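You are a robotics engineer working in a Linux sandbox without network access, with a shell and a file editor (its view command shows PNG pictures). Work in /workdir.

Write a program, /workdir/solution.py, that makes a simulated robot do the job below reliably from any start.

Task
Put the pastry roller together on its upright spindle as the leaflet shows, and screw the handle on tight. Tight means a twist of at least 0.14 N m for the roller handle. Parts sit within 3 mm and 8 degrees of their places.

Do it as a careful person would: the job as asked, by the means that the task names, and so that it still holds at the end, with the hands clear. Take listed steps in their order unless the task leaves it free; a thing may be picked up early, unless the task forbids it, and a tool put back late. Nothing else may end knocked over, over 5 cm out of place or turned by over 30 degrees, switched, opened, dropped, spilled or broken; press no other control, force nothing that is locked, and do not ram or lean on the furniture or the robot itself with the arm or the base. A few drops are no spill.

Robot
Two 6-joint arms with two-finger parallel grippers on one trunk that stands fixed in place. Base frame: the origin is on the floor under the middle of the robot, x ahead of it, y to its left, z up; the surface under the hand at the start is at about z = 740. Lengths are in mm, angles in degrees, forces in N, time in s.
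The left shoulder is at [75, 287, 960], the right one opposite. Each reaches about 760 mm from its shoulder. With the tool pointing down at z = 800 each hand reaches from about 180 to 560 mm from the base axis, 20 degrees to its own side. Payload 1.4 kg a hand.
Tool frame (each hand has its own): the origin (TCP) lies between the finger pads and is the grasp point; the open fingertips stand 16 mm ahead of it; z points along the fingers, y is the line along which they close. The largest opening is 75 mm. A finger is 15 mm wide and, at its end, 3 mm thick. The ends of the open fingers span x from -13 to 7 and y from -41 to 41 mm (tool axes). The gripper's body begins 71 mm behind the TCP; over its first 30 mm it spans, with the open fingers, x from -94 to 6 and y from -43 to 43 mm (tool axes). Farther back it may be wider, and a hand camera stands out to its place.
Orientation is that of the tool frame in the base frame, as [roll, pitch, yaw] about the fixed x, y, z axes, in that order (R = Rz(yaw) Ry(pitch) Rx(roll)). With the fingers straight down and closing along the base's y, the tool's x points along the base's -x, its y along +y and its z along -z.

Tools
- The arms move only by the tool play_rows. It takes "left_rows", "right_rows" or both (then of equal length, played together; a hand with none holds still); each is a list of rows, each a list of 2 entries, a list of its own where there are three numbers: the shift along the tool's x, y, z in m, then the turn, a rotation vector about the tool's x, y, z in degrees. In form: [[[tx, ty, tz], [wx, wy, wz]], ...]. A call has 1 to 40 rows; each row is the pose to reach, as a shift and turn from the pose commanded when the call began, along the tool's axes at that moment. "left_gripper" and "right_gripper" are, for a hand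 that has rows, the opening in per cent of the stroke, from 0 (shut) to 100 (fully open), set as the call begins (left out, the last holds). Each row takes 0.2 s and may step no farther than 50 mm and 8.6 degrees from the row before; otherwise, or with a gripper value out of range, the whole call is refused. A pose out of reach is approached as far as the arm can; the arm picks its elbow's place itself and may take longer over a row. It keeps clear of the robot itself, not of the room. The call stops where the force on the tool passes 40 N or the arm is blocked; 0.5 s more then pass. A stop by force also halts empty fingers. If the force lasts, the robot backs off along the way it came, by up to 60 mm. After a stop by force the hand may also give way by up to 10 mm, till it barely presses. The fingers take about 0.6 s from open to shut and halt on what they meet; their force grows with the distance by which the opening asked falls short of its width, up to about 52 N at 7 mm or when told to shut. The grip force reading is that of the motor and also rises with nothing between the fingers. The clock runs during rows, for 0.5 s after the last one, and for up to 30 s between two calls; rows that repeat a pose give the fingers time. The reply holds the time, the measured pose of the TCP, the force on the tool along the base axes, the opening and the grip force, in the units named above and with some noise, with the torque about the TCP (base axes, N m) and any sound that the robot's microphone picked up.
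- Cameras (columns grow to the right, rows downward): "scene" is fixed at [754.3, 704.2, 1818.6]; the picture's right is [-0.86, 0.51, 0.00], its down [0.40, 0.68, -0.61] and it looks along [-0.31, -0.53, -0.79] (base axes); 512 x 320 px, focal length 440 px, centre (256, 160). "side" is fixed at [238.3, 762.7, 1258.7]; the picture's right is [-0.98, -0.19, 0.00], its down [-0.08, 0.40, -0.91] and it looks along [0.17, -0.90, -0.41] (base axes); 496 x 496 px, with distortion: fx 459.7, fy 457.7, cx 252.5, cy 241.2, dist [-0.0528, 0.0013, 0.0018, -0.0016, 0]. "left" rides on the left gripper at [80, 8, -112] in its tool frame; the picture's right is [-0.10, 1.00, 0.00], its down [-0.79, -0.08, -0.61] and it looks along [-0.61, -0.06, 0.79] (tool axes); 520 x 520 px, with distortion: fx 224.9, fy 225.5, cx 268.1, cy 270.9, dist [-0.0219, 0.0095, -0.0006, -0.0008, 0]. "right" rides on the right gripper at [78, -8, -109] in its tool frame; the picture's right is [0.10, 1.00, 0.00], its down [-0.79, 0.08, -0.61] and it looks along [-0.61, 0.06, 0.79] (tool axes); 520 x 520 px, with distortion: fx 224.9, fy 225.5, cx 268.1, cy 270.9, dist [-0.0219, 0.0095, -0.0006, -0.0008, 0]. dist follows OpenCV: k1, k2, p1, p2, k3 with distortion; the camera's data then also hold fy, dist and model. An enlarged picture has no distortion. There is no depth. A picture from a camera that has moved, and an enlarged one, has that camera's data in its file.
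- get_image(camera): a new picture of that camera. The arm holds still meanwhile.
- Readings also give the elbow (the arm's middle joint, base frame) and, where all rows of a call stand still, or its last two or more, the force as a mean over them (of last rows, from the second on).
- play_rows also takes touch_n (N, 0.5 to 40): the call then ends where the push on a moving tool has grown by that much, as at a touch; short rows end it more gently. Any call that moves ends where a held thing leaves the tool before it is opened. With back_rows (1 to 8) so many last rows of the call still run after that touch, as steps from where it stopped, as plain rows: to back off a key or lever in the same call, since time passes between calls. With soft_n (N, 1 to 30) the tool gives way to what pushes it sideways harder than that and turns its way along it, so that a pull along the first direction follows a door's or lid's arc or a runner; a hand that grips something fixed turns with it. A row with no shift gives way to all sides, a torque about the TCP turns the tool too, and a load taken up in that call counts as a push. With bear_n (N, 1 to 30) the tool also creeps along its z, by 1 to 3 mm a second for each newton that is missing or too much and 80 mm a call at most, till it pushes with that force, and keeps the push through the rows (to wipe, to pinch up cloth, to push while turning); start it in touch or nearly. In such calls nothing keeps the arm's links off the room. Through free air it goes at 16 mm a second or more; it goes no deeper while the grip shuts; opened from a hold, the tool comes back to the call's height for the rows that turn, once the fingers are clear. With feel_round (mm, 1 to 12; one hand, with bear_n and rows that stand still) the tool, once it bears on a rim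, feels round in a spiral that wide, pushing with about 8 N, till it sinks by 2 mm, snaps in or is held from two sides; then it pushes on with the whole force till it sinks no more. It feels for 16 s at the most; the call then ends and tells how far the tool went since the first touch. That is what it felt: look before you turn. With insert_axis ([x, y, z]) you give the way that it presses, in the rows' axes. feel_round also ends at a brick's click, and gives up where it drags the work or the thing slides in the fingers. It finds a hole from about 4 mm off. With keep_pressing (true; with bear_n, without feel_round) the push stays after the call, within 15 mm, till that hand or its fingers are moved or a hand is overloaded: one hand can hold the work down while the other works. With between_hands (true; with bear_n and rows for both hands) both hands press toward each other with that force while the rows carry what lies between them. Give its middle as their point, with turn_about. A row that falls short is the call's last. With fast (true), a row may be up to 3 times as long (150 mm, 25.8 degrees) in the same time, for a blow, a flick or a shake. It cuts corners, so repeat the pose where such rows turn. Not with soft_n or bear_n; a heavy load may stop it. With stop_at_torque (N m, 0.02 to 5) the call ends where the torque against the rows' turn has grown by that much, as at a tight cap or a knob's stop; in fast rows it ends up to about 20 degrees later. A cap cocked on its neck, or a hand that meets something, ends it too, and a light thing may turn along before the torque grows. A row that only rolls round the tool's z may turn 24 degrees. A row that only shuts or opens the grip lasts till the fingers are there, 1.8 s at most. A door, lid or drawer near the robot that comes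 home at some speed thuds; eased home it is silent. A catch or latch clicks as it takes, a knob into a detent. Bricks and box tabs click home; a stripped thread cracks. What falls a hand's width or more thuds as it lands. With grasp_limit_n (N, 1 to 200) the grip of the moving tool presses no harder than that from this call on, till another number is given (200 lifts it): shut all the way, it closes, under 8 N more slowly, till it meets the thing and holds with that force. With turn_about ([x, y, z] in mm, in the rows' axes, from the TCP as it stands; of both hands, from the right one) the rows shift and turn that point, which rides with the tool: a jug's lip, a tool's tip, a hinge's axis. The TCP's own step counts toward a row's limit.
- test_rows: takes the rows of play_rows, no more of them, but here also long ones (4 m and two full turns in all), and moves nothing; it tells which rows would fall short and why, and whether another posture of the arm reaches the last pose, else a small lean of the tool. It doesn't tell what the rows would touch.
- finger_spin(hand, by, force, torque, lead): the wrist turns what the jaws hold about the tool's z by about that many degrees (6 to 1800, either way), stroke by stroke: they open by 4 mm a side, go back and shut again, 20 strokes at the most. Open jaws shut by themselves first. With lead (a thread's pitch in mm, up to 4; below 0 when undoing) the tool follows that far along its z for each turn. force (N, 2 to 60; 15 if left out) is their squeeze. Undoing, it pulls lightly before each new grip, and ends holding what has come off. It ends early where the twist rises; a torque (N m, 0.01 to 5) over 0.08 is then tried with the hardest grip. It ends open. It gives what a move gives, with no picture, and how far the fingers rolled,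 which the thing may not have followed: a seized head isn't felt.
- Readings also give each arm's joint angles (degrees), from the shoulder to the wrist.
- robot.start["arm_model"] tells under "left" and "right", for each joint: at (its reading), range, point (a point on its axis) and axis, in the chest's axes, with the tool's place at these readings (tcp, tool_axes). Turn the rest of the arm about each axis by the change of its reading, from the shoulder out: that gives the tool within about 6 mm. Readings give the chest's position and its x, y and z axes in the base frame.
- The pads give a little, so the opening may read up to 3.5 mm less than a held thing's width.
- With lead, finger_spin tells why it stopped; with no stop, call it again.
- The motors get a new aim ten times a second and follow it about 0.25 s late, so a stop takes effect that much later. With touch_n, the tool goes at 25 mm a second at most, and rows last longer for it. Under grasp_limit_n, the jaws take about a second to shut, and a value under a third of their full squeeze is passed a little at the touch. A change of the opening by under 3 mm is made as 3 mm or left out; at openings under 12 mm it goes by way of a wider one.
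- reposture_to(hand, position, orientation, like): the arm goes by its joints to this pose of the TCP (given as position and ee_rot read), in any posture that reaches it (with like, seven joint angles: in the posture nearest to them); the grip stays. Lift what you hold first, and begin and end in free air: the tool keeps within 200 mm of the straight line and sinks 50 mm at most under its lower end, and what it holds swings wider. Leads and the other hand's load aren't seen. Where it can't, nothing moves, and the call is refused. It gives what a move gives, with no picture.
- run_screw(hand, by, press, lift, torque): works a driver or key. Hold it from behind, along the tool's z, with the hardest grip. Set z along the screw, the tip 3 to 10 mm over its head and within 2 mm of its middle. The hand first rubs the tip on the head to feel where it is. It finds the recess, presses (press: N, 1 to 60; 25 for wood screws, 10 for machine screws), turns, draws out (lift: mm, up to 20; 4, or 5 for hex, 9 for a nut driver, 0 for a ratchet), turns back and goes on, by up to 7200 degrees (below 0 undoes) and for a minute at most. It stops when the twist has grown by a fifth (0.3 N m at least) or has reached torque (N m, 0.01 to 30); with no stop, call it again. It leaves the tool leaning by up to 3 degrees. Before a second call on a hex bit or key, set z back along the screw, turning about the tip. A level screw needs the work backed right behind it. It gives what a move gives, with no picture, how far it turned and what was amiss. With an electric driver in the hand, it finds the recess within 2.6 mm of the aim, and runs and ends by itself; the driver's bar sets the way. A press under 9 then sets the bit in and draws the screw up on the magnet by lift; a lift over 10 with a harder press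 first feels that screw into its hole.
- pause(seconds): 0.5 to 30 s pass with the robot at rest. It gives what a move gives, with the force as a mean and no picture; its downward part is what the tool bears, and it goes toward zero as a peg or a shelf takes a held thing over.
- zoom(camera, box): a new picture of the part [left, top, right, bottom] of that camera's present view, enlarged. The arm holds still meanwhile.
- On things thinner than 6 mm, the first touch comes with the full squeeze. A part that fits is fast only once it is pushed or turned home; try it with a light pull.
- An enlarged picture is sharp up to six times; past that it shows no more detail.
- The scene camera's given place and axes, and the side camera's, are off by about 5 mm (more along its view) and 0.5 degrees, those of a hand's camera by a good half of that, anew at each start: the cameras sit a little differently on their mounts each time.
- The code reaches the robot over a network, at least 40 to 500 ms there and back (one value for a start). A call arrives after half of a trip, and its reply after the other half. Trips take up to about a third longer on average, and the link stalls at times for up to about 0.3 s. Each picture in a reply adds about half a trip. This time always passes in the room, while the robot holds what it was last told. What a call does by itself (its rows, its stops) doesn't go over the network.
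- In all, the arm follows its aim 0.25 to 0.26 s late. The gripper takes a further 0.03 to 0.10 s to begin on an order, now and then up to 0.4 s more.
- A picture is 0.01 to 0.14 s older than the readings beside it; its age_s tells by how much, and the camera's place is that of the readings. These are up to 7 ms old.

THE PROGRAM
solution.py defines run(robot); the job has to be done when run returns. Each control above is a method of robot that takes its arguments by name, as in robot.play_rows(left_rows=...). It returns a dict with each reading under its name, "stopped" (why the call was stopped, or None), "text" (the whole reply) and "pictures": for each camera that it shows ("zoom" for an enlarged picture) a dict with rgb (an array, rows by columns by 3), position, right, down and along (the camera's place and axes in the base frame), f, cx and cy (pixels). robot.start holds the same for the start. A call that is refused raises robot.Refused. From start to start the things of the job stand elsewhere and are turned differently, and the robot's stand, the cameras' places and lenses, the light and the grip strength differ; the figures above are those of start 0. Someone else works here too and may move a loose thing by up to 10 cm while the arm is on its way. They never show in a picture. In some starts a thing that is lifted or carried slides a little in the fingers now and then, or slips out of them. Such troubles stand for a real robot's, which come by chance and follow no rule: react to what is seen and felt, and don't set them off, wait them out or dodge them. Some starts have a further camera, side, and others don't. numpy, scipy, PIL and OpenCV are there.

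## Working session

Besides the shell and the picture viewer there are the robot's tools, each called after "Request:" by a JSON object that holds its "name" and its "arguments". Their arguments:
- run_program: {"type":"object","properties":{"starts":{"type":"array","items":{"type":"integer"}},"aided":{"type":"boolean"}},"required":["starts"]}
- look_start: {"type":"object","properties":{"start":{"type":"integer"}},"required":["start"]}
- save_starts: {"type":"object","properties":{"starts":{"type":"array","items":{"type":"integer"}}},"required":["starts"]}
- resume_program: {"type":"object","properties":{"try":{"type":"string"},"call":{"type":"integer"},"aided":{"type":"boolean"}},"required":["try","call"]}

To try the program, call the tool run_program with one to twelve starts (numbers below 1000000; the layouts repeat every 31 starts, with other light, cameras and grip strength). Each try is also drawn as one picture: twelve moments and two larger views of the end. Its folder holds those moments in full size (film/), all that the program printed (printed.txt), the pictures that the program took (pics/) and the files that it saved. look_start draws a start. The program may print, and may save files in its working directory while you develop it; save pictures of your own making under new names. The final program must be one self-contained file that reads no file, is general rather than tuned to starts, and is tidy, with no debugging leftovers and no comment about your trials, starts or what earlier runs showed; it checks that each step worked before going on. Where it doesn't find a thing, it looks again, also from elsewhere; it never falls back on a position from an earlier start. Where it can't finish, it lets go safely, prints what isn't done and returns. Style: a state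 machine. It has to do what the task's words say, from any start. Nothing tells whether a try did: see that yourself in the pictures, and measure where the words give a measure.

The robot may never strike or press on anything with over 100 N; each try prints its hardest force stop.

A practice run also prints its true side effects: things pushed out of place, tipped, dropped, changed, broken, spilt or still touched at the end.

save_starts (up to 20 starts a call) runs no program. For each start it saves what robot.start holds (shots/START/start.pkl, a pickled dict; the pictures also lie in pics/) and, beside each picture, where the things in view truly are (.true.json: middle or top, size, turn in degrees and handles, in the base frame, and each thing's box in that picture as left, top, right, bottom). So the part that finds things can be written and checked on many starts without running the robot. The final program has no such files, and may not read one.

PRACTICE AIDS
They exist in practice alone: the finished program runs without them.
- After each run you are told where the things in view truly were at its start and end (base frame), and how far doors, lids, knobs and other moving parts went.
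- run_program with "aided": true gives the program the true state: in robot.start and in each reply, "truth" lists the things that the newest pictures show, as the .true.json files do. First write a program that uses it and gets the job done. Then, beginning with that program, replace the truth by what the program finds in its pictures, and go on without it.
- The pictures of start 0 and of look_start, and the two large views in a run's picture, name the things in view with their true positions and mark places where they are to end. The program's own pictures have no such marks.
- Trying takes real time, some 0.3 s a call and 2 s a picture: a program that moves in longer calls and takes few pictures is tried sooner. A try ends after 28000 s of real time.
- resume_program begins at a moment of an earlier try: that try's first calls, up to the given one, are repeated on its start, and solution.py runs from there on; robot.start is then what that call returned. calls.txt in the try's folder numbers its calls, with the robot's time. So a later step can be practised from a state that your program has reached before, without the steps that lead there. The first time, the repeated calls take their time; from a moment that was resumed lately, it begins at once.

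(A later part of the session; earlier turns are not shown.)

```bash
cd /workdir/dev && ls -la . src && wc -l src/*.py && cat build.sh && cat src/a_geom.py src/b_view.py
```

```text
.:
total 6504
drwxr-xr-x 3 agent agent    4096 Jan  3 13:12 .
drwxr-xr-x 7 agent agent    4096 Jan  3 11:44 ..
-rwxr-xr-x 1 agent agent      85 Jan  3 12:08 build.sh
-rw-r--r-- 1 agent agent    1353 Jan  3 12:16 c3.py
-rw-r--r-- 1 agent agent    1492 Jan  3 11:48 camerr.py
-rw-r--r-- 1 agent agent    1156 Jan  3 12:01 col.py
-rw-r--r-- 1 agent agent    1607 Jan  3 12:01 col2.py
-rw-r--r-- 1 agent agent     862 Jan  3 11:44 common.py
-rw-r--r-- 1 agent agent    2583 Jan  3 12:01 det0.py
-rw-r--r-- 1 agent agent     922 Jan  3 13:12 kp.py
-rw-r--r-- 1 agent agent    2413 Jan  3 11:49 lib0.py
-rw-r--r-- 1 agent agent 2259583 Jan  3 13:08 m1.png
-rw-r--r-- 1 agent agent 4082207 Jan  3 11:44 m2.png
-rw-r--r-- 1 agent agent    1602 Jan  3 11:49 p1.py
-rw-r--r-- 1 agent agent    1789 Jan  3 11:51 p2.py
-rw-r--r-- 1 agent agent     972 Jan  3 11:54 p3.py
-rw-r--r-- 1 agent agent    1340 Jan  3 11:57 p4.py
-rw-r--r-- 1 agent agent    1173 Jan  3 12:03 p5.py
-rw-r--r-- 1 agent agent    1574 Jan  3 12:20 p6.py
-rw-r--r-- 1 agent agent    1061 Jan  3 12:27 p7.py
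-rw-r--r-- 1 agent agent    6177 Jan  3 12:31 p8.py
-rw-r--r-- 1 agent agent     235 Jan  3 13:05 p9.py
-rw-r--r-- 1 agent agent   87068 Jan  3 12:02 poseerr.pkl
-rw-r--r-- 1 agent agent     629 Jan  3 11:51 show.py
-rw-r--r-- 1 agent agent   60834 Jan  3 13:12 sol.py
-rw-r--r-- 1 agent agent    6195 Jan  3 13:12 spy.py
drwxr-xr-x 2 agent agent    4096 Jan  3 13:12 src
-rw-r--r-- 1 agent agent     851 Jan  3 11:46 stat1.py
-rw-r--r-- 1 agent agent     640 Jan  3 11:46 stat2.py
-rw-r--r-- 1 agent agent     300 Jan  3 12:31 t10.py
-rw-r--r-- 1 agent agent    2089 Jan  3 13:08 t11.py
-rw-r--r-- 1 agent agent     726 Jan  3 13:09 t12.py
-rw-r--r-- 1 agent agent    1348 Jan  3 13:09 t13.py
-rw-r--r-- 1 agent agent    2147 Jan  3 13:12 t14.py
-rw-r--r-- 1 agent agent    1093 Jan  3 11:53 t3.py
-rw-r--r-- 1 agent agent    1360 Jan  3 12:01 t4.py
-rw-r--r-- 1 agent agent    1636 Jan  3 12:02 t5.py
-rw-r--r-- 1 agent agent    1250 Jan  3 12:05 t6.py
-rw-r--r-- 1 agent agent    1810 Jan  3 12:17 t7.py
-rw-r--r-- 1 agent agent    1412 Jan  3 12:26 t8.py
-rw-r--r-- 1 agent agent     665 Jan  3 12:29 t9.py
-rw-r--r-- 1 agent agent     339 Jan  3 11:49 t_ik.py

src:
total 80
drwxr-xr-x 2 agent agent  4096 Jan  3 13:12 .
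drwxr-xr-x 3 agent agent  4096 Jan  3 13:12 ..
-rw-r--r-- 1 agent agent  5788 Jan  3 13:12 a_geom.py
-rw-r--r-- 1 agent agent  9603 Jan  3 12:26 b_view.py
-rw-r--r-- 1 agent agent  6234 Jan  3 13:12 b_zoom.py
-rw-r--r-- 1 agent agent  6614 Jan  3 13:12 c_arm.py
-rw-r--r-- 1 agent agent  6659 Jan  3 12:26 d_survey.py
-rw-r--r-- 1 agent agent  7152 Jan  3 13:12 e_room.py
-rw-r--r-- 1 agent agent  7517 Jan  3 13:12 f_plan.py
-rw-r--r-- 1 agent agent 11267 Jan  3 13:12 g_job.py
  157 src/a_geom.py
  207 src/b_view.py
  133 src/b_zoom.py
  138 src/c_arm.py
  148 src/d_survey.py
  150 src/e_room.py
  163 src/f_plan.py
  254 src/g_job.py
 1350 total
#!/bin/bash
cd /workdir/dev; cat src/*.py > sol.py; cat sol.py "$@" > ../solution.py
"""Assemble the pastry roller on its upright spindle and screw its handle tight.

Lengths are in mm, angles in degrees and forces in N.  A pose is a pair (point, axes).
"""
from dataclasses import dataclass
from functools import lru_cache
from itertools import combinations, product

import cv2
import numpy as np
from scipy import ndimage
from scipy.optimize import least_squares, linear_sum_assignment
from scipy.spatial.transform import Rotation

# ---------------------------------------------------------------------------- the job

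TABLE = 740.0
UP = np.array([0.0, 0.0, 1.0])


@dataclass(frozen=True)
class Kind:
    """A sort of part: its outer size and the colour by which it is told."""
    name: str
    colour: str
    radius: float
    height: float


CRIMPER = Kind("crimping wheel", "brass", 26.0, 12.0)
SPIKED = Kind("spiked wheel", "pale", 26.0, 12.0)
LONG = Kind("long spacer", "blue", 11.0, 18.0)
SHORT = Kind("short spacer", "red", 11.0, 10.0)
COLLAR = Kind("end collar", "pale", 13.0, 9.0)
HANDLE = Kind("roller handle", "orange", 15.0, 75.0)
PLATE = Kind("spindle plate", "navy", 60.0, 8.0)

# The leaflet's order on the spindle, from the bottom up; the handle comes last.
LEAFLET = (CRIMPER, LONG, SPIKED, SHORT, SPIKED, SHORT, SPIKED, LONG, CRIMPER, COLLAR)

SEAT = TABLE + 83.0       # where the first wheel rests
SHOULDER = TABLE + 208.0  # where the plain shaft ends and its thread begins
TIP = TABLE + 218.0
SHAFT_RADIUS = 5.0

FINGERTIP = np.array([7.0, 0.0, 16.0])  # midway between the fingers' near corners, tool axes

# ---------------------------------------------------------------------------- geometry


def unit(v):
    return np.asarray(v, float) / np.linalg.norm(v, axis=-1, keepdims=True)


def turn(vector):
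    """The rotation matrix of a rotation vector."""
    return cv2.Rodrigues(np.radians(np.asarray(vector, float)))[0]


def turn_vector(matrix):
    return Rotation.from_matrix(matrix).as_rotvec(degrees=True)


def turn_between(a, b):
    """The least rotation that takes direction a to direction b."""
    axis = np.cross(a, b)
    size = np.linalg.norm(axis)
    return turn(axis / max(size, 1e-9) * np.degrees(np.arctan2(size, np.dot(a, b))))


def angle_between(a, b):
    return np.degrees(np.arccos(np.clip(np.dot(unit(a), unit(b)), -1, 1)))


def heading(v):
    return np.degrees(np.arctan2(v[1], v[0]))


def level_direction(yaw):
    return np.array([np.cos(np.radians(yaw)), np.sin(np.radians(yaw)), 0.0])


def wrap(angle, period=360.0):
    return (angle + period / 2) % period - period / 2


def flat_distance(a, b):
    return np.linalg.norm(np.asarray(a)[..., :2] - np.asarray(b)[..., :2], axis=-1)


def hand_axes(yaw, lean):
    """Tool axes with the fingers leaning from the plumb line toward yaw and closing level."""
    return turn([0, 0, yaw]) @ turn([0, 180 - lean, 0])


def between(a, b, step=30.0, swing=6.0):
    """Poses along the straight way from pose a to pose b, without a itself."""
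    shift, spin = b[0] - a[0], turn_vector(b[1] @ a[1].T)
    n = int(max(1, np.ceil(np.linalg.norm(shift) / step), np.ceil(np.linalg.norm(spin) / swing)))
    return [(a[0] + shift * k / n, turn(spin * k / n) @ a[1]) for k in range(1, n + 1)]


# ---------------------------------------------------------------------------- the arm's build

UPPER_ARM, FOREARM, WRIST_LINK = 264.0, 252.25, 74.0
SHOULDER_OUT, ELBOW_BEND = 20.0, 13.76
WRIST = np.array([-44.1, 0.0, -166.3])  # where the last two axes cross, in the tool frame
RANGES = np.array([[-148, 173], [-88, 118], [2, 175], [-88, 88], [2, 178], [-118, 118]], float)


def arm_root(side):
    """The first joint's axis at shoulder height; side is 1 for left and -1 for right."""
    return np.array([60.0, 300.0 * side, 960.0])


def arm_chain(side, q):
    """Shoulder, elbow and both wrist points, and the tool's axes, for joint angles q."""
    swing = turn([0, 0, -side * q[0]])
    slope = np.radians([90, q[1], q[1] + q[2] - ELBOW_BEND, q[1] + q[2] + q[3]])
    links = np.c_[np.sin(slope), np.zeros(4), np.cos(slope)]
    links *= np.array([SHOULDER_OUT, UPPER_ARM, FOREARM, WRIST_LINK])[:, None]
    axes = (swing @ turn([0, np.degrees(slope[3]), 0]) @ turn([side * (90 - q[4]), 0, 0])
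            @ turn([0, 0, -side * q[5]]))
    return arm_root(side) + np.cumsum(links, axis=0) @ swing.T, axes


def forward(side, q):
    points, axes = arm_chain(side, q)
    return points[3] - axes @ WRIST, axes


def inverse(side, pose):
    """Joint angles for a pose, and by how much the arm could still stretch there."""
    wrist = pose[0] + pose[1] @ WRIST - arm_root(side)
    swing = heading(wrist)
    axes = turn([0, 0, -swing]) @ pose[1]
    pitch = np.arctan2(axes[0, 2], axes[2, 2]) % (2 * np.pi)
    splay = -np.degrees(np.arcsin(np.clip(axes[1, 2], -1, 1)))
    roll = heading((turn([-splay, 0, 0]) @ turn([0, -np.degrees(pitch), 0]) @ axes)[:, 0])
    out = np.hypot(wrist[0], wrist[1]) - SHOULDER_OUT - WRIST_LINK * np.sin(pitch)
    rise = wrist[2] - WRIST_LINK * np.cos(pitch)
    span = np.hypot(out, rise)
    fold = np.arccos(np.clip((span ** 2 - UPPER_ARM ** 2 - FOREARM ** 2)
                             / (2 * UPPER_ARM * FOREARM), -1, 1))
    lift = np.arctan2(out, rise) - np.arctan2(FOREARM * np.sin(fold),
                                              UPPER_ARM + FOREARM * np.cos(fold))
    lift, fold, pitch = np.degrees([lift, fold, pitch])
    q = [-side * swing, lift, fold + ELBOW_BEND, pitch - lift - fold - ELBOW_BEND,
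         90 - side * splay, -side * roll]
    return np.array(q), UPPER_ARM + FOREARM - span


def wrist_error(side, q, offsets):
    """How the hand is turned from its reading when the wrist's joints are off by offsets."""
    return arm_chain(side, q + np.r_[0, 0, 0, offsets])[1] @ arm_chain(side, q)[1].T


# ---------------------------------------------------------------------------- pictures


class View:
    """A picture with its lens and the camera's pose."""

    def __init__(self, picture, arm=None, wood=None):
        self.rgb = picture["rgb"]
        self.focal = np.array([picture["f"], picture.get("fy", picture["f"])], float)
        self.centre = np.array([picture["cx"], picture["cy"]], float)
        self.dist = np.array(picture.get("dist", np.zeros(5)), float)
        self.origin = np.array(picture["position"], float)
        self.axes = np.array([picture["right"], picture["down"], picture["along"]], float).T
        self.size = np.array(self.rgb.shape[1::-1])
        self.given, self.arm = (self.origin, self.axes), arm
        if arm:
            self.q, self.read = arm.q, arm.read
            self.correct(arm.offsets, arm.shift)
        logs = np.log(cv2.GaussianBlur(self.rgb.astype(np.float32), (0, 0), 0.8) + 6)
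        tint = np.dstack([logs[..., 0] - logs[..., 1], logs[..., 2] - logs[..., 1], logs[..., 1]])
        self.wood = wood_tint(tint) if wood is None else wood
        self.tint = tint - self.wood  # redness, blueness and lightness against the table's wood

    def correct(self, twist, shift):
        """Mend the given pose by the wrist's errors, or by a fixed camera's own turn."""
        origin, axes = self.given
        if self.arm:
            error = wrist_error(self.arm.side, self.q, twist)
            origin = self.read[0] + error @ (origin - self.read[0] + self.read[1] @ self.arm.mount)
        else:
            error = turn(twist)
        self.origin, self.axes = origin + shift, error @ axes

    def pixels(self, points):
        local = (np.asarray(points, float) - self.origin) @ self.axes
        x, y = np.moveaxis(local[..., :2] / np.maximum(local[..., 2:], 1.0), -1, 0)
        k1, k2, p1, p2, k3 = self.dist
        r2 = np.minimum(x * x + y * y, 4.0)
        gain = 1 + r2 * (k1 + r2 * (k2 + r2 * k3))
        bent = np.stack([x * gain + 2 * p1 * x * y + p2 * (r2 + 2 * x * x),
                         y * gain + p1 * (r2 + 2 * y * y) + 2 * p2 * x * y], axis=-1)
        return bent * self.focal + self.centre

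    def local_rays(self, pixels):
        plain = (np.asarray(pixels, float).reshape(-1, 1, 2) - self.centre) / self.focal
        plain = cv2.undistortPoints(plain, np.eye(3), self.dist)[:, 0]
        return unit(np.c_[plain, np.ones(len(plain))])

    def rays(self, pixels):
        return self.local_rays(pixels) @ self.axes.T

    def on_level(self, pixels, z):
        """Where the rays through pixels meet the level plane at height z."""
        rays = self.rays(pixels)
        return self.origin + rays * ((z - self.origin[2]) / np.minimum(rays[:, 2:], -1e-3))

    def shows(self, pixels, margin=0):
        return np.all((pixels >= margin) & (pixels <= self.size - 1 - margin), axis=-1)

    def look_up(self, image, points):
        """The values of an image of this view at points in space; zero outside it."""
        pixels = self.pixels(points)
        at = np.clip(np.round(pixels), 0, self.size - 1).astype(int)
        return image[at[..., 1], at[..., 0]] * self.shows(pixels)

    def mask(self, colour):
        red, blue, light = np.moveaxis(self.tint, -1, 0)
        if colour == "red":
            return grown((red > 0.45) & (light > -2.6)) & (red > 0.3)
        if colour == "blue":
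            return grown((red < -0.4) & (blue > 0.7)) & (blue > 0.42)
        if colour == "navy":
            return (red < -0.17) & (blue > 0.27) & (blue < 0.8) & (light < -0.8)
        if colour == "pale":
            bluish = grown((red < -0.33) & (blue > 0.45), 3)
            return (red < -0.06) & (blue > 0.13) & (light > -0.8) & ~bluish
        if colour == "brass":
            return (blue < -0.45) & (red < 0.08 - 0.09 * blue) & (light > -1.4)
        if colour == "orange":
            return (blue < -0.3) & (red >= 0.08 - 0.09 * blue) & (red < 0.5) & (light > -1.6)
        return (abs(red) < 0.07) & (abs(blue + 0.05) < 0.17) & (light > -0.9)


def grown(mask, by=2):
    return ndimage.binary_dilation(mask, iterations=by)


def wood_tint(tint):
    """The table's own tint in a wide picture, which takes out the camera's colour cast."""
    red, blue, light = np.moveaxis(tint, -1, 0)
    woody = (red > 0.12) & (red < 0.38) & (blue > -0.68) & (blue < -0.25) & (light > 4.2)
    if woody.sum() < 500:
        woody = light > np.median(light)
    return np.median(tint[woody], axis=0)


# ---------------------------------------------------------------------------- finding things


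@dataclass(eq=False)
class Thing:
    """A part somewhere: its middle and its axis (a handle's points to its steel end)."""
    kind: Kind
    point: np.ndarray
    axis: np.ndarray


def outlines(mask, least=10):
    """The convex outline of each whole blob in a mask, with the share of it that is filled."""
    mask = cv2.morphologyEx(mask.astype(np.uint8), cv2.MORPH_CLOSE, np.ones((3, 3), np.uint8))
    for contour in cv2.findContours(mask, cv2.RETR_EXTERNAL, cv2.CHAIN_APPROX_SIMPLE)[0]:
        hull = cv2.convexHull(contour)
        area = cv2.contourArea(hull)
        corners = hull[:, 0]
        if area >= least and corners.min() > 0 and np.all(corners < np.array(mask.shape[::-1]) - 1):
            yield corners.astype(float), cv2.contourArea(contour) / area


def middle_of(outline):
    moments = cv2.moments(outline[:, :2].astype(np.float32))
    if moments["m00"] < 1:
        return outline.mean(axis=0)
    return np.array([moments["m10"] / moments["m00"], moments["m01"] / moments["m00"], outline[0, 2]])


def wood_around(view, wood, outline, gap=9.0):
    """The share of bare table on a line that runs round an outline."""
    middle = middle_of(outline)
    ways = np.array([level_direction(yaw) for yaw in range(0, 360, 12)])
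    reach = ((outline - middle) @ ways.T).max(axis=0)
    return view.look_up(wood, middle + ways * (reach[:, None] + gap)).mean()


# What of a lying ring shows in its colour: height of its middle, width, and thickness.
RING_LOOKS = {CRIMPER: (7, 49, 8), SPIKED: (8, 43, 9), LONG: (9, 22, 18), SHORT: (5, 22, 10),
              COLLAR: (7, 25, 5)}


def find_rings(view, wood):
    for kind, (height, width, thickness) in RING_LOOKS.items():
        for corners, _ in outlines(view.mask(kind.colour)):
            outline = view.on_level(corners, TABLE + height)
            middle = middle_of(outline)
            away = (middle - view.origin) * [1, 1, 0]
            stretch = np.linalg.norm(away) / (view.origin[2] - middle[2])
            across = np.ptp(outline @ np.cross(UP, unit(away))) / width
            along = np.ptp(outline @ unit(away)) / (width + thickness * stretch)
            if (stretch < 4 and 0.72 < across < 1.3 and 0.62 < along < 1.35
                    and wood_around(view, wood, outline) > 0.55):
                yield Thing(kind, np.r_[middle[:2], TABLE + kind.height / 2], UP)


def find_plates(view, wood):
    for corners, _ in outlines(view.mask("navy"), 60):
        outline = view.on_level(corners, TABLE + 6)
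        middle, sides, yaw = cv2.minAreaRect(outline[:, :2].astype(np.float32))
        if (100 < max(sides) < 150 and 65 < min(sides) < 110
                and wood_around(view, wood, outline) > 0.45):
            yield Thing(PLATE, np.r_[middle, TABLE + 4],
                        level_direction(yaw + (90 if sides[1] > sides[0] else 0)))


def handle_body(middle, axis):
    """The corners of the wooden part of a handle that lies on one of its six faces."""
    side = np.cross(UP, axis)
    six = np.radians(np.arange(0, 360, 60))
    section = HANDLE.radius * (np.outer(np.cos(six), side) + np.outer(np.sin(six), UP))
    return middle + np.r_[section - 37.5 * axis, section + 27.5 * axis]


def overlap(a, b):
    """Intersection over union of the convex hulls of two sets of pixels."""
    a, b = (cv2.convexHull(p.astype(np.float32)) for p in (a, b))
    both = cv2.intersectConvexConvex(a, b)[0]
    return both / (cv2.contourArea(a) + cv2.contourArea(b) - both + 1e-6)


def find_handles(view, wood):
    pale = cv2.blur(view.mask("pale").astype(np.float32), (3, 3))
    for corners, filled in outlines(view.mask("orange"), 40):
        outline = view.on_level(corners, TABLE + 14)
        middle = middle_of(outline)
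        if filled < 0.7 or not 45 < np.ptp(outline, axis=0).max() < 160:
            continue
        fit, yaw = max((overlap(corners, view.pixels(handle_body(
            middle + 5 * level_direction(yaw), level_direction(yaw)))), yaw)
            for yaw in range(0, 180, 5))
        if fit < 0.6 or wood_around(view, wood, outline) < 0.65:
            continue
        ends = level_direction(yaw) * [[1], [-1]]
        cap = np.array(list(product((34, 38, 42), (-7, 0, 7), (0, 6, 11))), float)
        steel = [view.look_up(pale, middle + cap @ [end, np.cross(UP, end), UP]).mean() for end in ends]
        axis = ends[np.argmax(steel)]
        yield Thing(HANDLE, middle + 5 * axis, axis * max(np.ptp(steel), 0.01))


def find_things(view):
    """All that looks like a part lying on the table in a wide picture."""
    wood = view.mask("wood")
    handles = list(find_handles(view, wood))
    caps = [h.point + end * 32 * unit(h.axis) for h in handles for end in (1, -1)]
    rings = [ring for ring in find_rings(view, wood)
             if ring.kind is not COLLAR or all(flat_distance(ring.point, cap) > 17 for cap in caps)]
    return [thing for thing in rings + handles + list(find_plates(view, wood))
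            if 100 < thing.point[0] < 900 and abs(thing.point[1]) < 650]
```

```bash
cd /workdir/dev && cat src/b_zoom.py src/c_arm.py
```

```text
# ---------------------------------------------------------------------------- close looks
# A shape is an array of short pieces of edge, each five points in space.

ALONG_PIECE = np.linspace(-0.4, 0.4, 5)


def arc(frame, radius, z, middle=0.0, span=360.0):
    """An arc round a frame's z axis; its angle counts from the frame's x axis."""
    count = int(np.clip(np.radians(span) * radius / 3.5, 3, 14))
    steps = (np.arange(count)[:, None] + 0.5 + ALONG_PIECE) / count - 0.5
    angle = np.radians(middle + span * steps)
    local = np.dstack([radius * np.cos(angle), radius * np.sin(angle), np.full(angle.shape, z)])
    return frame[0] + local @ frame[1].T


def stroke(frame, a, b, count):
    steps = (np.arange(count)[:, None] + 0.5 + ALONG_PIECE) / count
    return frame[0] + (np.array(a) + steps[..., None] * np.subtract(b, a)) @ frame[1].T


def walls(view, frame, radius, low, high, count):
    """The two lines along which a cylinder's wall turns out of sight."""
    x = radius ** 2 / ((view.origin - frame[0]) @ frame[1][:, 0])
    y = np.sqrt(radius ** 2 - x ** 2)
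    return np.concatenate([stroke(frame, (x, way * y, low), (x, way * y, high), count)
                           for way in (1, -1)])


def facing(view, point, axis):
    """A frame at a point with z along an axis and x toward the camera."""
    y = unit(np.cross(axis, view.origin - point))
    return point, np.array([np.cross(y, axis), y, axis]).T


def ring_shape(view, kind, point, axis):
    frame, top = facing(view, point, axis), kind.height / 2
    if kind is CRIMPER:
        parts = [arc(frame, 12.5, top), arc(frame, 13, top - 0.5, 0, 180), arc(frame, 5.9, top),
                 arc(frame, 5.3, top - 0.6, 180, 150)]
    elif kind is SPIKED:
        parts = [arc(frame, 17.8, top), arc(frame, 5.4, top)]
    else:
        parts = [arc(frame, kind.radius - 0.5, top), arc(frame, kind.radius, top - 0.5, 0, 170),
                 arc(frame, kind.radius, 0.3 - top, 0, 160), arc(frame, 6.0, top),
                 arc(frame, 5.3, top - 0.7, 180, 150),
                 walls(view, frame, kind.radius, 1 - top, top - 1, int(kind.height / 3))]
    return np.concatenate(parts)


def tip_shape(view, point, axis):
    frame = facing(view, point, axis)
    return np.concatenate([arc(frame, 3.0, 0), arc(frame, SHAFT_RADIUS, -9.2, 0, 170),
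                           arc(frame, 3.95, -8, 0, 120), walls(view, frame, 3.95, -7, -2, 2),
                           walls(view, frame, SHAFT_RADIUS, -42, -11, 9)])


def finger_shape(pose, gap):
    outline = [(-14, 0, 6.5), (-5, 0, 16), (7, 0, 16), (7, 1.5, 16), (7, 4.2, 6)]
    corners = [(np.array(outline) + [0, gap / 2, 0]) * [1, way, 1] for way in (1, -1)]
    return np.concatenate([stroke(pose, a, b, count) for side in corners
                           for a, b, count in zip(side, side[1:], (2, 4, 2, 4))])


def edge_strength(view, blur, pixels, normals):
    """How clearly, from 0 to 1, the picture has an edge along each piece."""
    image = cv2.GaussianBlur(np.sqrt(view.rgb.astype(np.float32)), (0, 0), blur)
    at = pixels.reshape(len(pixels), -1, 2).astype(np.float32)
    slope = sum(cv2.remap(cv2.Sobel(image, -1, 1 - k, k), at, None, cv2.INTER_LINEAR)
                .reshape(*pixels.shape[:3], 3) * normals[..., k, None] for k in (0, 1))
    step = np.linalg.norm(slope.mean(axis=2), axis=-1) * blur / 3.2
    return step / (step + 0.7)


def fit_shape(view, shape, reach, distance):
    """The numbers x for which shape(x) lies best on the picture's edges, and how well it does.

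    x holds a shift across, up and along the line of sight, and then any turns; reach holds
    how far each may go.
    """
    reach, x = np.array(reach, float), np.zeros(len(reach))
    scale = view.focal[0] / distance
    for blur, side, share in ((0.45, None, 1.0), (0.25, 0.6, 0.7), (0.14, 0.25, 0.25), (0.12, 0.08, 0.08)):
        pixels = view.pixels(shape(x))
        slopes = np.array([view.pixels(shape(x + one)) - pixels for one in np.eye(len(x))])
        normals = unit(np.gradient(pixels, axis=1))[..., ::-1] * [1, -1]
        if side:
            spans, halves = np.r_[side, side, share * reach[2:]], [2, 2, 3] + [2] * (len(x) - 3)
        else:
            sweep = reach * np.linalg.norm(slopes, axis=-1).mean(axis=(1, 2)) / scale
            spans, halves = 0.9 * reach, np.round(sweep / 0.7).astype(int) * (np.arange(len(x)) < 3)
        tries = np.array(list(product(*[span * np.arange(-half, half + 1) / max(half, 1)
                                        for span, half in zip(spans, halves)])))
        strength = edge_strength(view, max(blur * scale, 0.8),
                                 pixels + np.tensordot(tries, slopes, 1), normals).mean(axis=1)
        best = np.argmax(strength - 0.002 * (((x + tries) / reach) ** 2).sum(axis=1))
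        x = x + tries[best]
    return x, strength[best]


def fit_upright(view, shape, point, axis, reach):
    """Fit shape(point, axis) near a guess: the point, the axis and the fit's strength."""
    sight = unit(point - view.origin)
    across = unit(np.cross(sight, axis))
    ways = np.array([across, np.cross(across, sight), sight])
    turns = np.array([across, np.cross(across, axis)])

    def placed(x):
        return point + x[:3] @ ways, turn(x[3:] @ turns) @ axis

    x, strength = fit_shape(view, lambda x: shape(*placed(x)), reach,
                            np.linalg.norm(point - view.origin))
    return *placed(x), strength


def fit_ring(view, kind, point, axis, reach):
    return fit_upright(view, lambda p, a: ring_shape(view, kind, p, a), point, axis,
                       (reach, reach, 10, 5, 3))


def fit_tip(view, point, reach):
    return fit_upright(view, lambda p, a: tip_shape(view, p, a), point, UP,
                       (reach, reach, 12, 0.3, 3))


def fit_fingers(view, pose, gap):
    """How far the fingertips show from where they should, and the fit's strength."""
    sight = unit(pose[0] + pose[1] @ FINGERTIP - view.origin)
    ways = np.array([pose[1][:, 1], np.cross(pose[1][:, 1], sight), sight])
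    x, strength = fit_shape(view, lambda x: finger_shape((pose[0] + x @ ways, pose[1]), gap),
                            (8, 8, 16), 146.0)
    return x @ ways, strength


# ---------------------------------------------------------------------------- the arms

# A joint's aim less its reading, while the joint turns back and while it turns forth.
TRAILING = np.array([[-0.36, -1.9, -1.1, -1.25, -1.1, -0.75], [0.3, 1.3, 1.05, 1.05, 1.1, 0.75]])


class Setback(Exception):
    """A step did not work out; the message says what was seen or felt."""


class Arm:
    """An arm with its calibration, and moves that allow for the friction in its joints."""

    def __init__(self, robot, name):
        self.robot, self.name, self.side = robot, name, 1 if name == "left" else -1
        self.offsets = np.zeros(3)  # zero errors of the wrist's joints
        self.shift = np.zeros(3)    # from the TCP as read to the true one
        self.mount = np.zeros(3)    # from the camera's given place to its true one, tool axes
        self.lag, self.forth = TRAILING.copy(), np.zeros(6, int)
        self.lens = self.wood = self.tip = None
        self.note(robot.start)
        self.aim, self.aim_known = self.read, False

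    def note(self, reply):
        axes = Rotation.from_euler("xyz", reply[self.name + "_ee_rot"], degrees=True).as_matrix()
        self.read = np.array(reply[self.name + "_position"], float), axes
        self.q = inverse(self.side, self.read)[0]
        self.gap = reply[self.name + "_finger_gap"]
        self.reply = reply

    def pose_at(self, q):
        point, axes = forward(self.side, q)
        return point + self.shift, wrist_error(self.side, q, self.offsets) @ axes

    @property
    def pose(self):
        return self.pose_at(self.q)

    def bearing(self, point):
        return heading(point - arm_root(self.side))

    def joints_for(self, pose, spare=3.0):
        """The joint readings that put the tool truly at a pose; None if there are none."""
        axes = pose[1]
        for _ in range(3):
            q, stretch = inverse(self.side, (pose[0] - self.shift, axes))
            axes = wrist_error(self.side, q, self.offsets).T @ pose[1]
        inside = np.all(q > RANGES[:, 0] + spare) and np.all(q < RANGES[:, 1] - spare)
        return q if inside and stretch > spare / 2 else None

    def line(self, goal, step, start=None):
        """The joint path along the straight way to a pose."""
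        return self.path(between(start or self.pose, goal, step, max(step / 4, 1.0)))

    def path(self, poses):
        path = [self.joints_for(pose, 1.5) for pose in poses]
        if any(q is None for q in path):
            raise Setback(f"the {self.name} arm can't reach that way")
        return path

    def play(self, aims, **options):
        """Command a run of poses, and say whether all were played."""
        steps = [step for a, b in zip([self.aim] + aims, aims) for step in between(a, b, 45.0, 8.0)]
        for first in range(0, len(steps), 40):
            point, axes = self.aim
            rows = [[((p - point) @ axes / 1000).tolist(), turn_vector(axes.T @ r).tolist()]
                    for p, r in steps[first:first + 40]]
            self.note(self.robot.play_rows(**{self.name + "_rows": rows}, **options))
            self.aim = steps[first + len(rows) - 1]
            stopped = self.reply["stopped"]
            # A row that falls short ends the call too, but only the reply's text says so.
            if (stopped or "out of reach" in self.reply["text"]
                    or np.linalg.norm(self.aim[0] - self.read[0]) > 45):
                self.aim, self.aim_known = self.read, "now the measured one" in (stopped or "")
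                return False
        return True

    def follow(self, path, free=False, **options):
        """Go along a joint path, each joint led by as much as it trails; say whether it got there.

        A move through free air also shows by how much the joints trail at present.
        """
        aims, last, run = [], self.q, np.zeros(6)
        for q in path:
            forth = np.where(abs(q - last) > 0.02, q > last, self.forth).astype(int)
            lag = self.lag[forth, range(6)]
            if not aims:
                aims.append(forward(self.side, last + lag))
            aims.append(forward(self.side, q + lag))
            run = np.where(forth == self.forth, run, 0) + abs(q - last)
            last, self.forth = q, forth
        done = self.play(aims + [aims[-1]] * 2, **options)
        if done and free and self.aim_known:
            self.lag[self.forth, range(6)] += 0.6 * np.clip(last - self.q, -1, 1) * (run > 1.2)
        return done

    def move(self, path, **options):
        """Follow a path that should be free."""
        if not self.follow(path, free=True, **options):
            raise Setback(f"the {self.name} arm was held up: "
                          f"{self.reply['stopped'] or 'a pose was out of its reach'}")

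    def shift_by(self, shift, step, **options):
        return self.follow(self.line((self.pose[0] + shift, self.pose[1]), step), **options)

    def reset_aim(self, q):
        """Command a posture outright, so that the aim is known again."""
        aim = forward(self.side, q)
        self.robot.reposture_to(
            hand=self.name, position=aim[0].tolist(),
            orientation=Rotation.from_matrix(aim[1]).as_euler("xyz", degrees=True).tolist())
        self.note(self.robot.pause(seconds=0.8))
        self.aim, self.aim_known = aim, True

    def grip(self, gap, **options):
        """Set the fingers to an opening, with the arm at rest."""
        opening = {self.name + "_gripper": float(np.clip(gap / 0.75, 0, 100))}
        self.play([self.aim] * 6, **opening, **options)

    def look(self):
        """A wide picture from the hand's camera."""
        picture = self.robot.get_image(camera=self.name)["pictures"][self.name]
        self.lens = View(picture, self, self.wood)
        return self.lens

    def zoom(self, points, margin):
        """An enlarged picture that shows some points with a margin round them."""
        (point, axes), (then, then_axes) = self.pose, self.pose_at(self.lens.q)
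        self.lens.correct(self.offsets, self.shift)
        points = then + (np.array(points) - point) @ axes @ then_axes.T
        pixels = self.lens.pixels(points)
        margin *= self.lens.focal[0] / ((points - self.lens.origin) @ self.lens.axes[:, 2]).min()
        half = np.clip(np.ptp(pixels, axis=0).max() / 2 + margin, 44, 255)
        middle = np.clip((pixels.min(axis=0) + pixels.max(axis=0)) / 2, half, self.lens.size - half)
        reply = self.robot.zoom(camera=self.name, box=np.r_[middle - half, middle + half].tolist())
        return View(reply["pictures"]["zoom"], self, self.wood)
```

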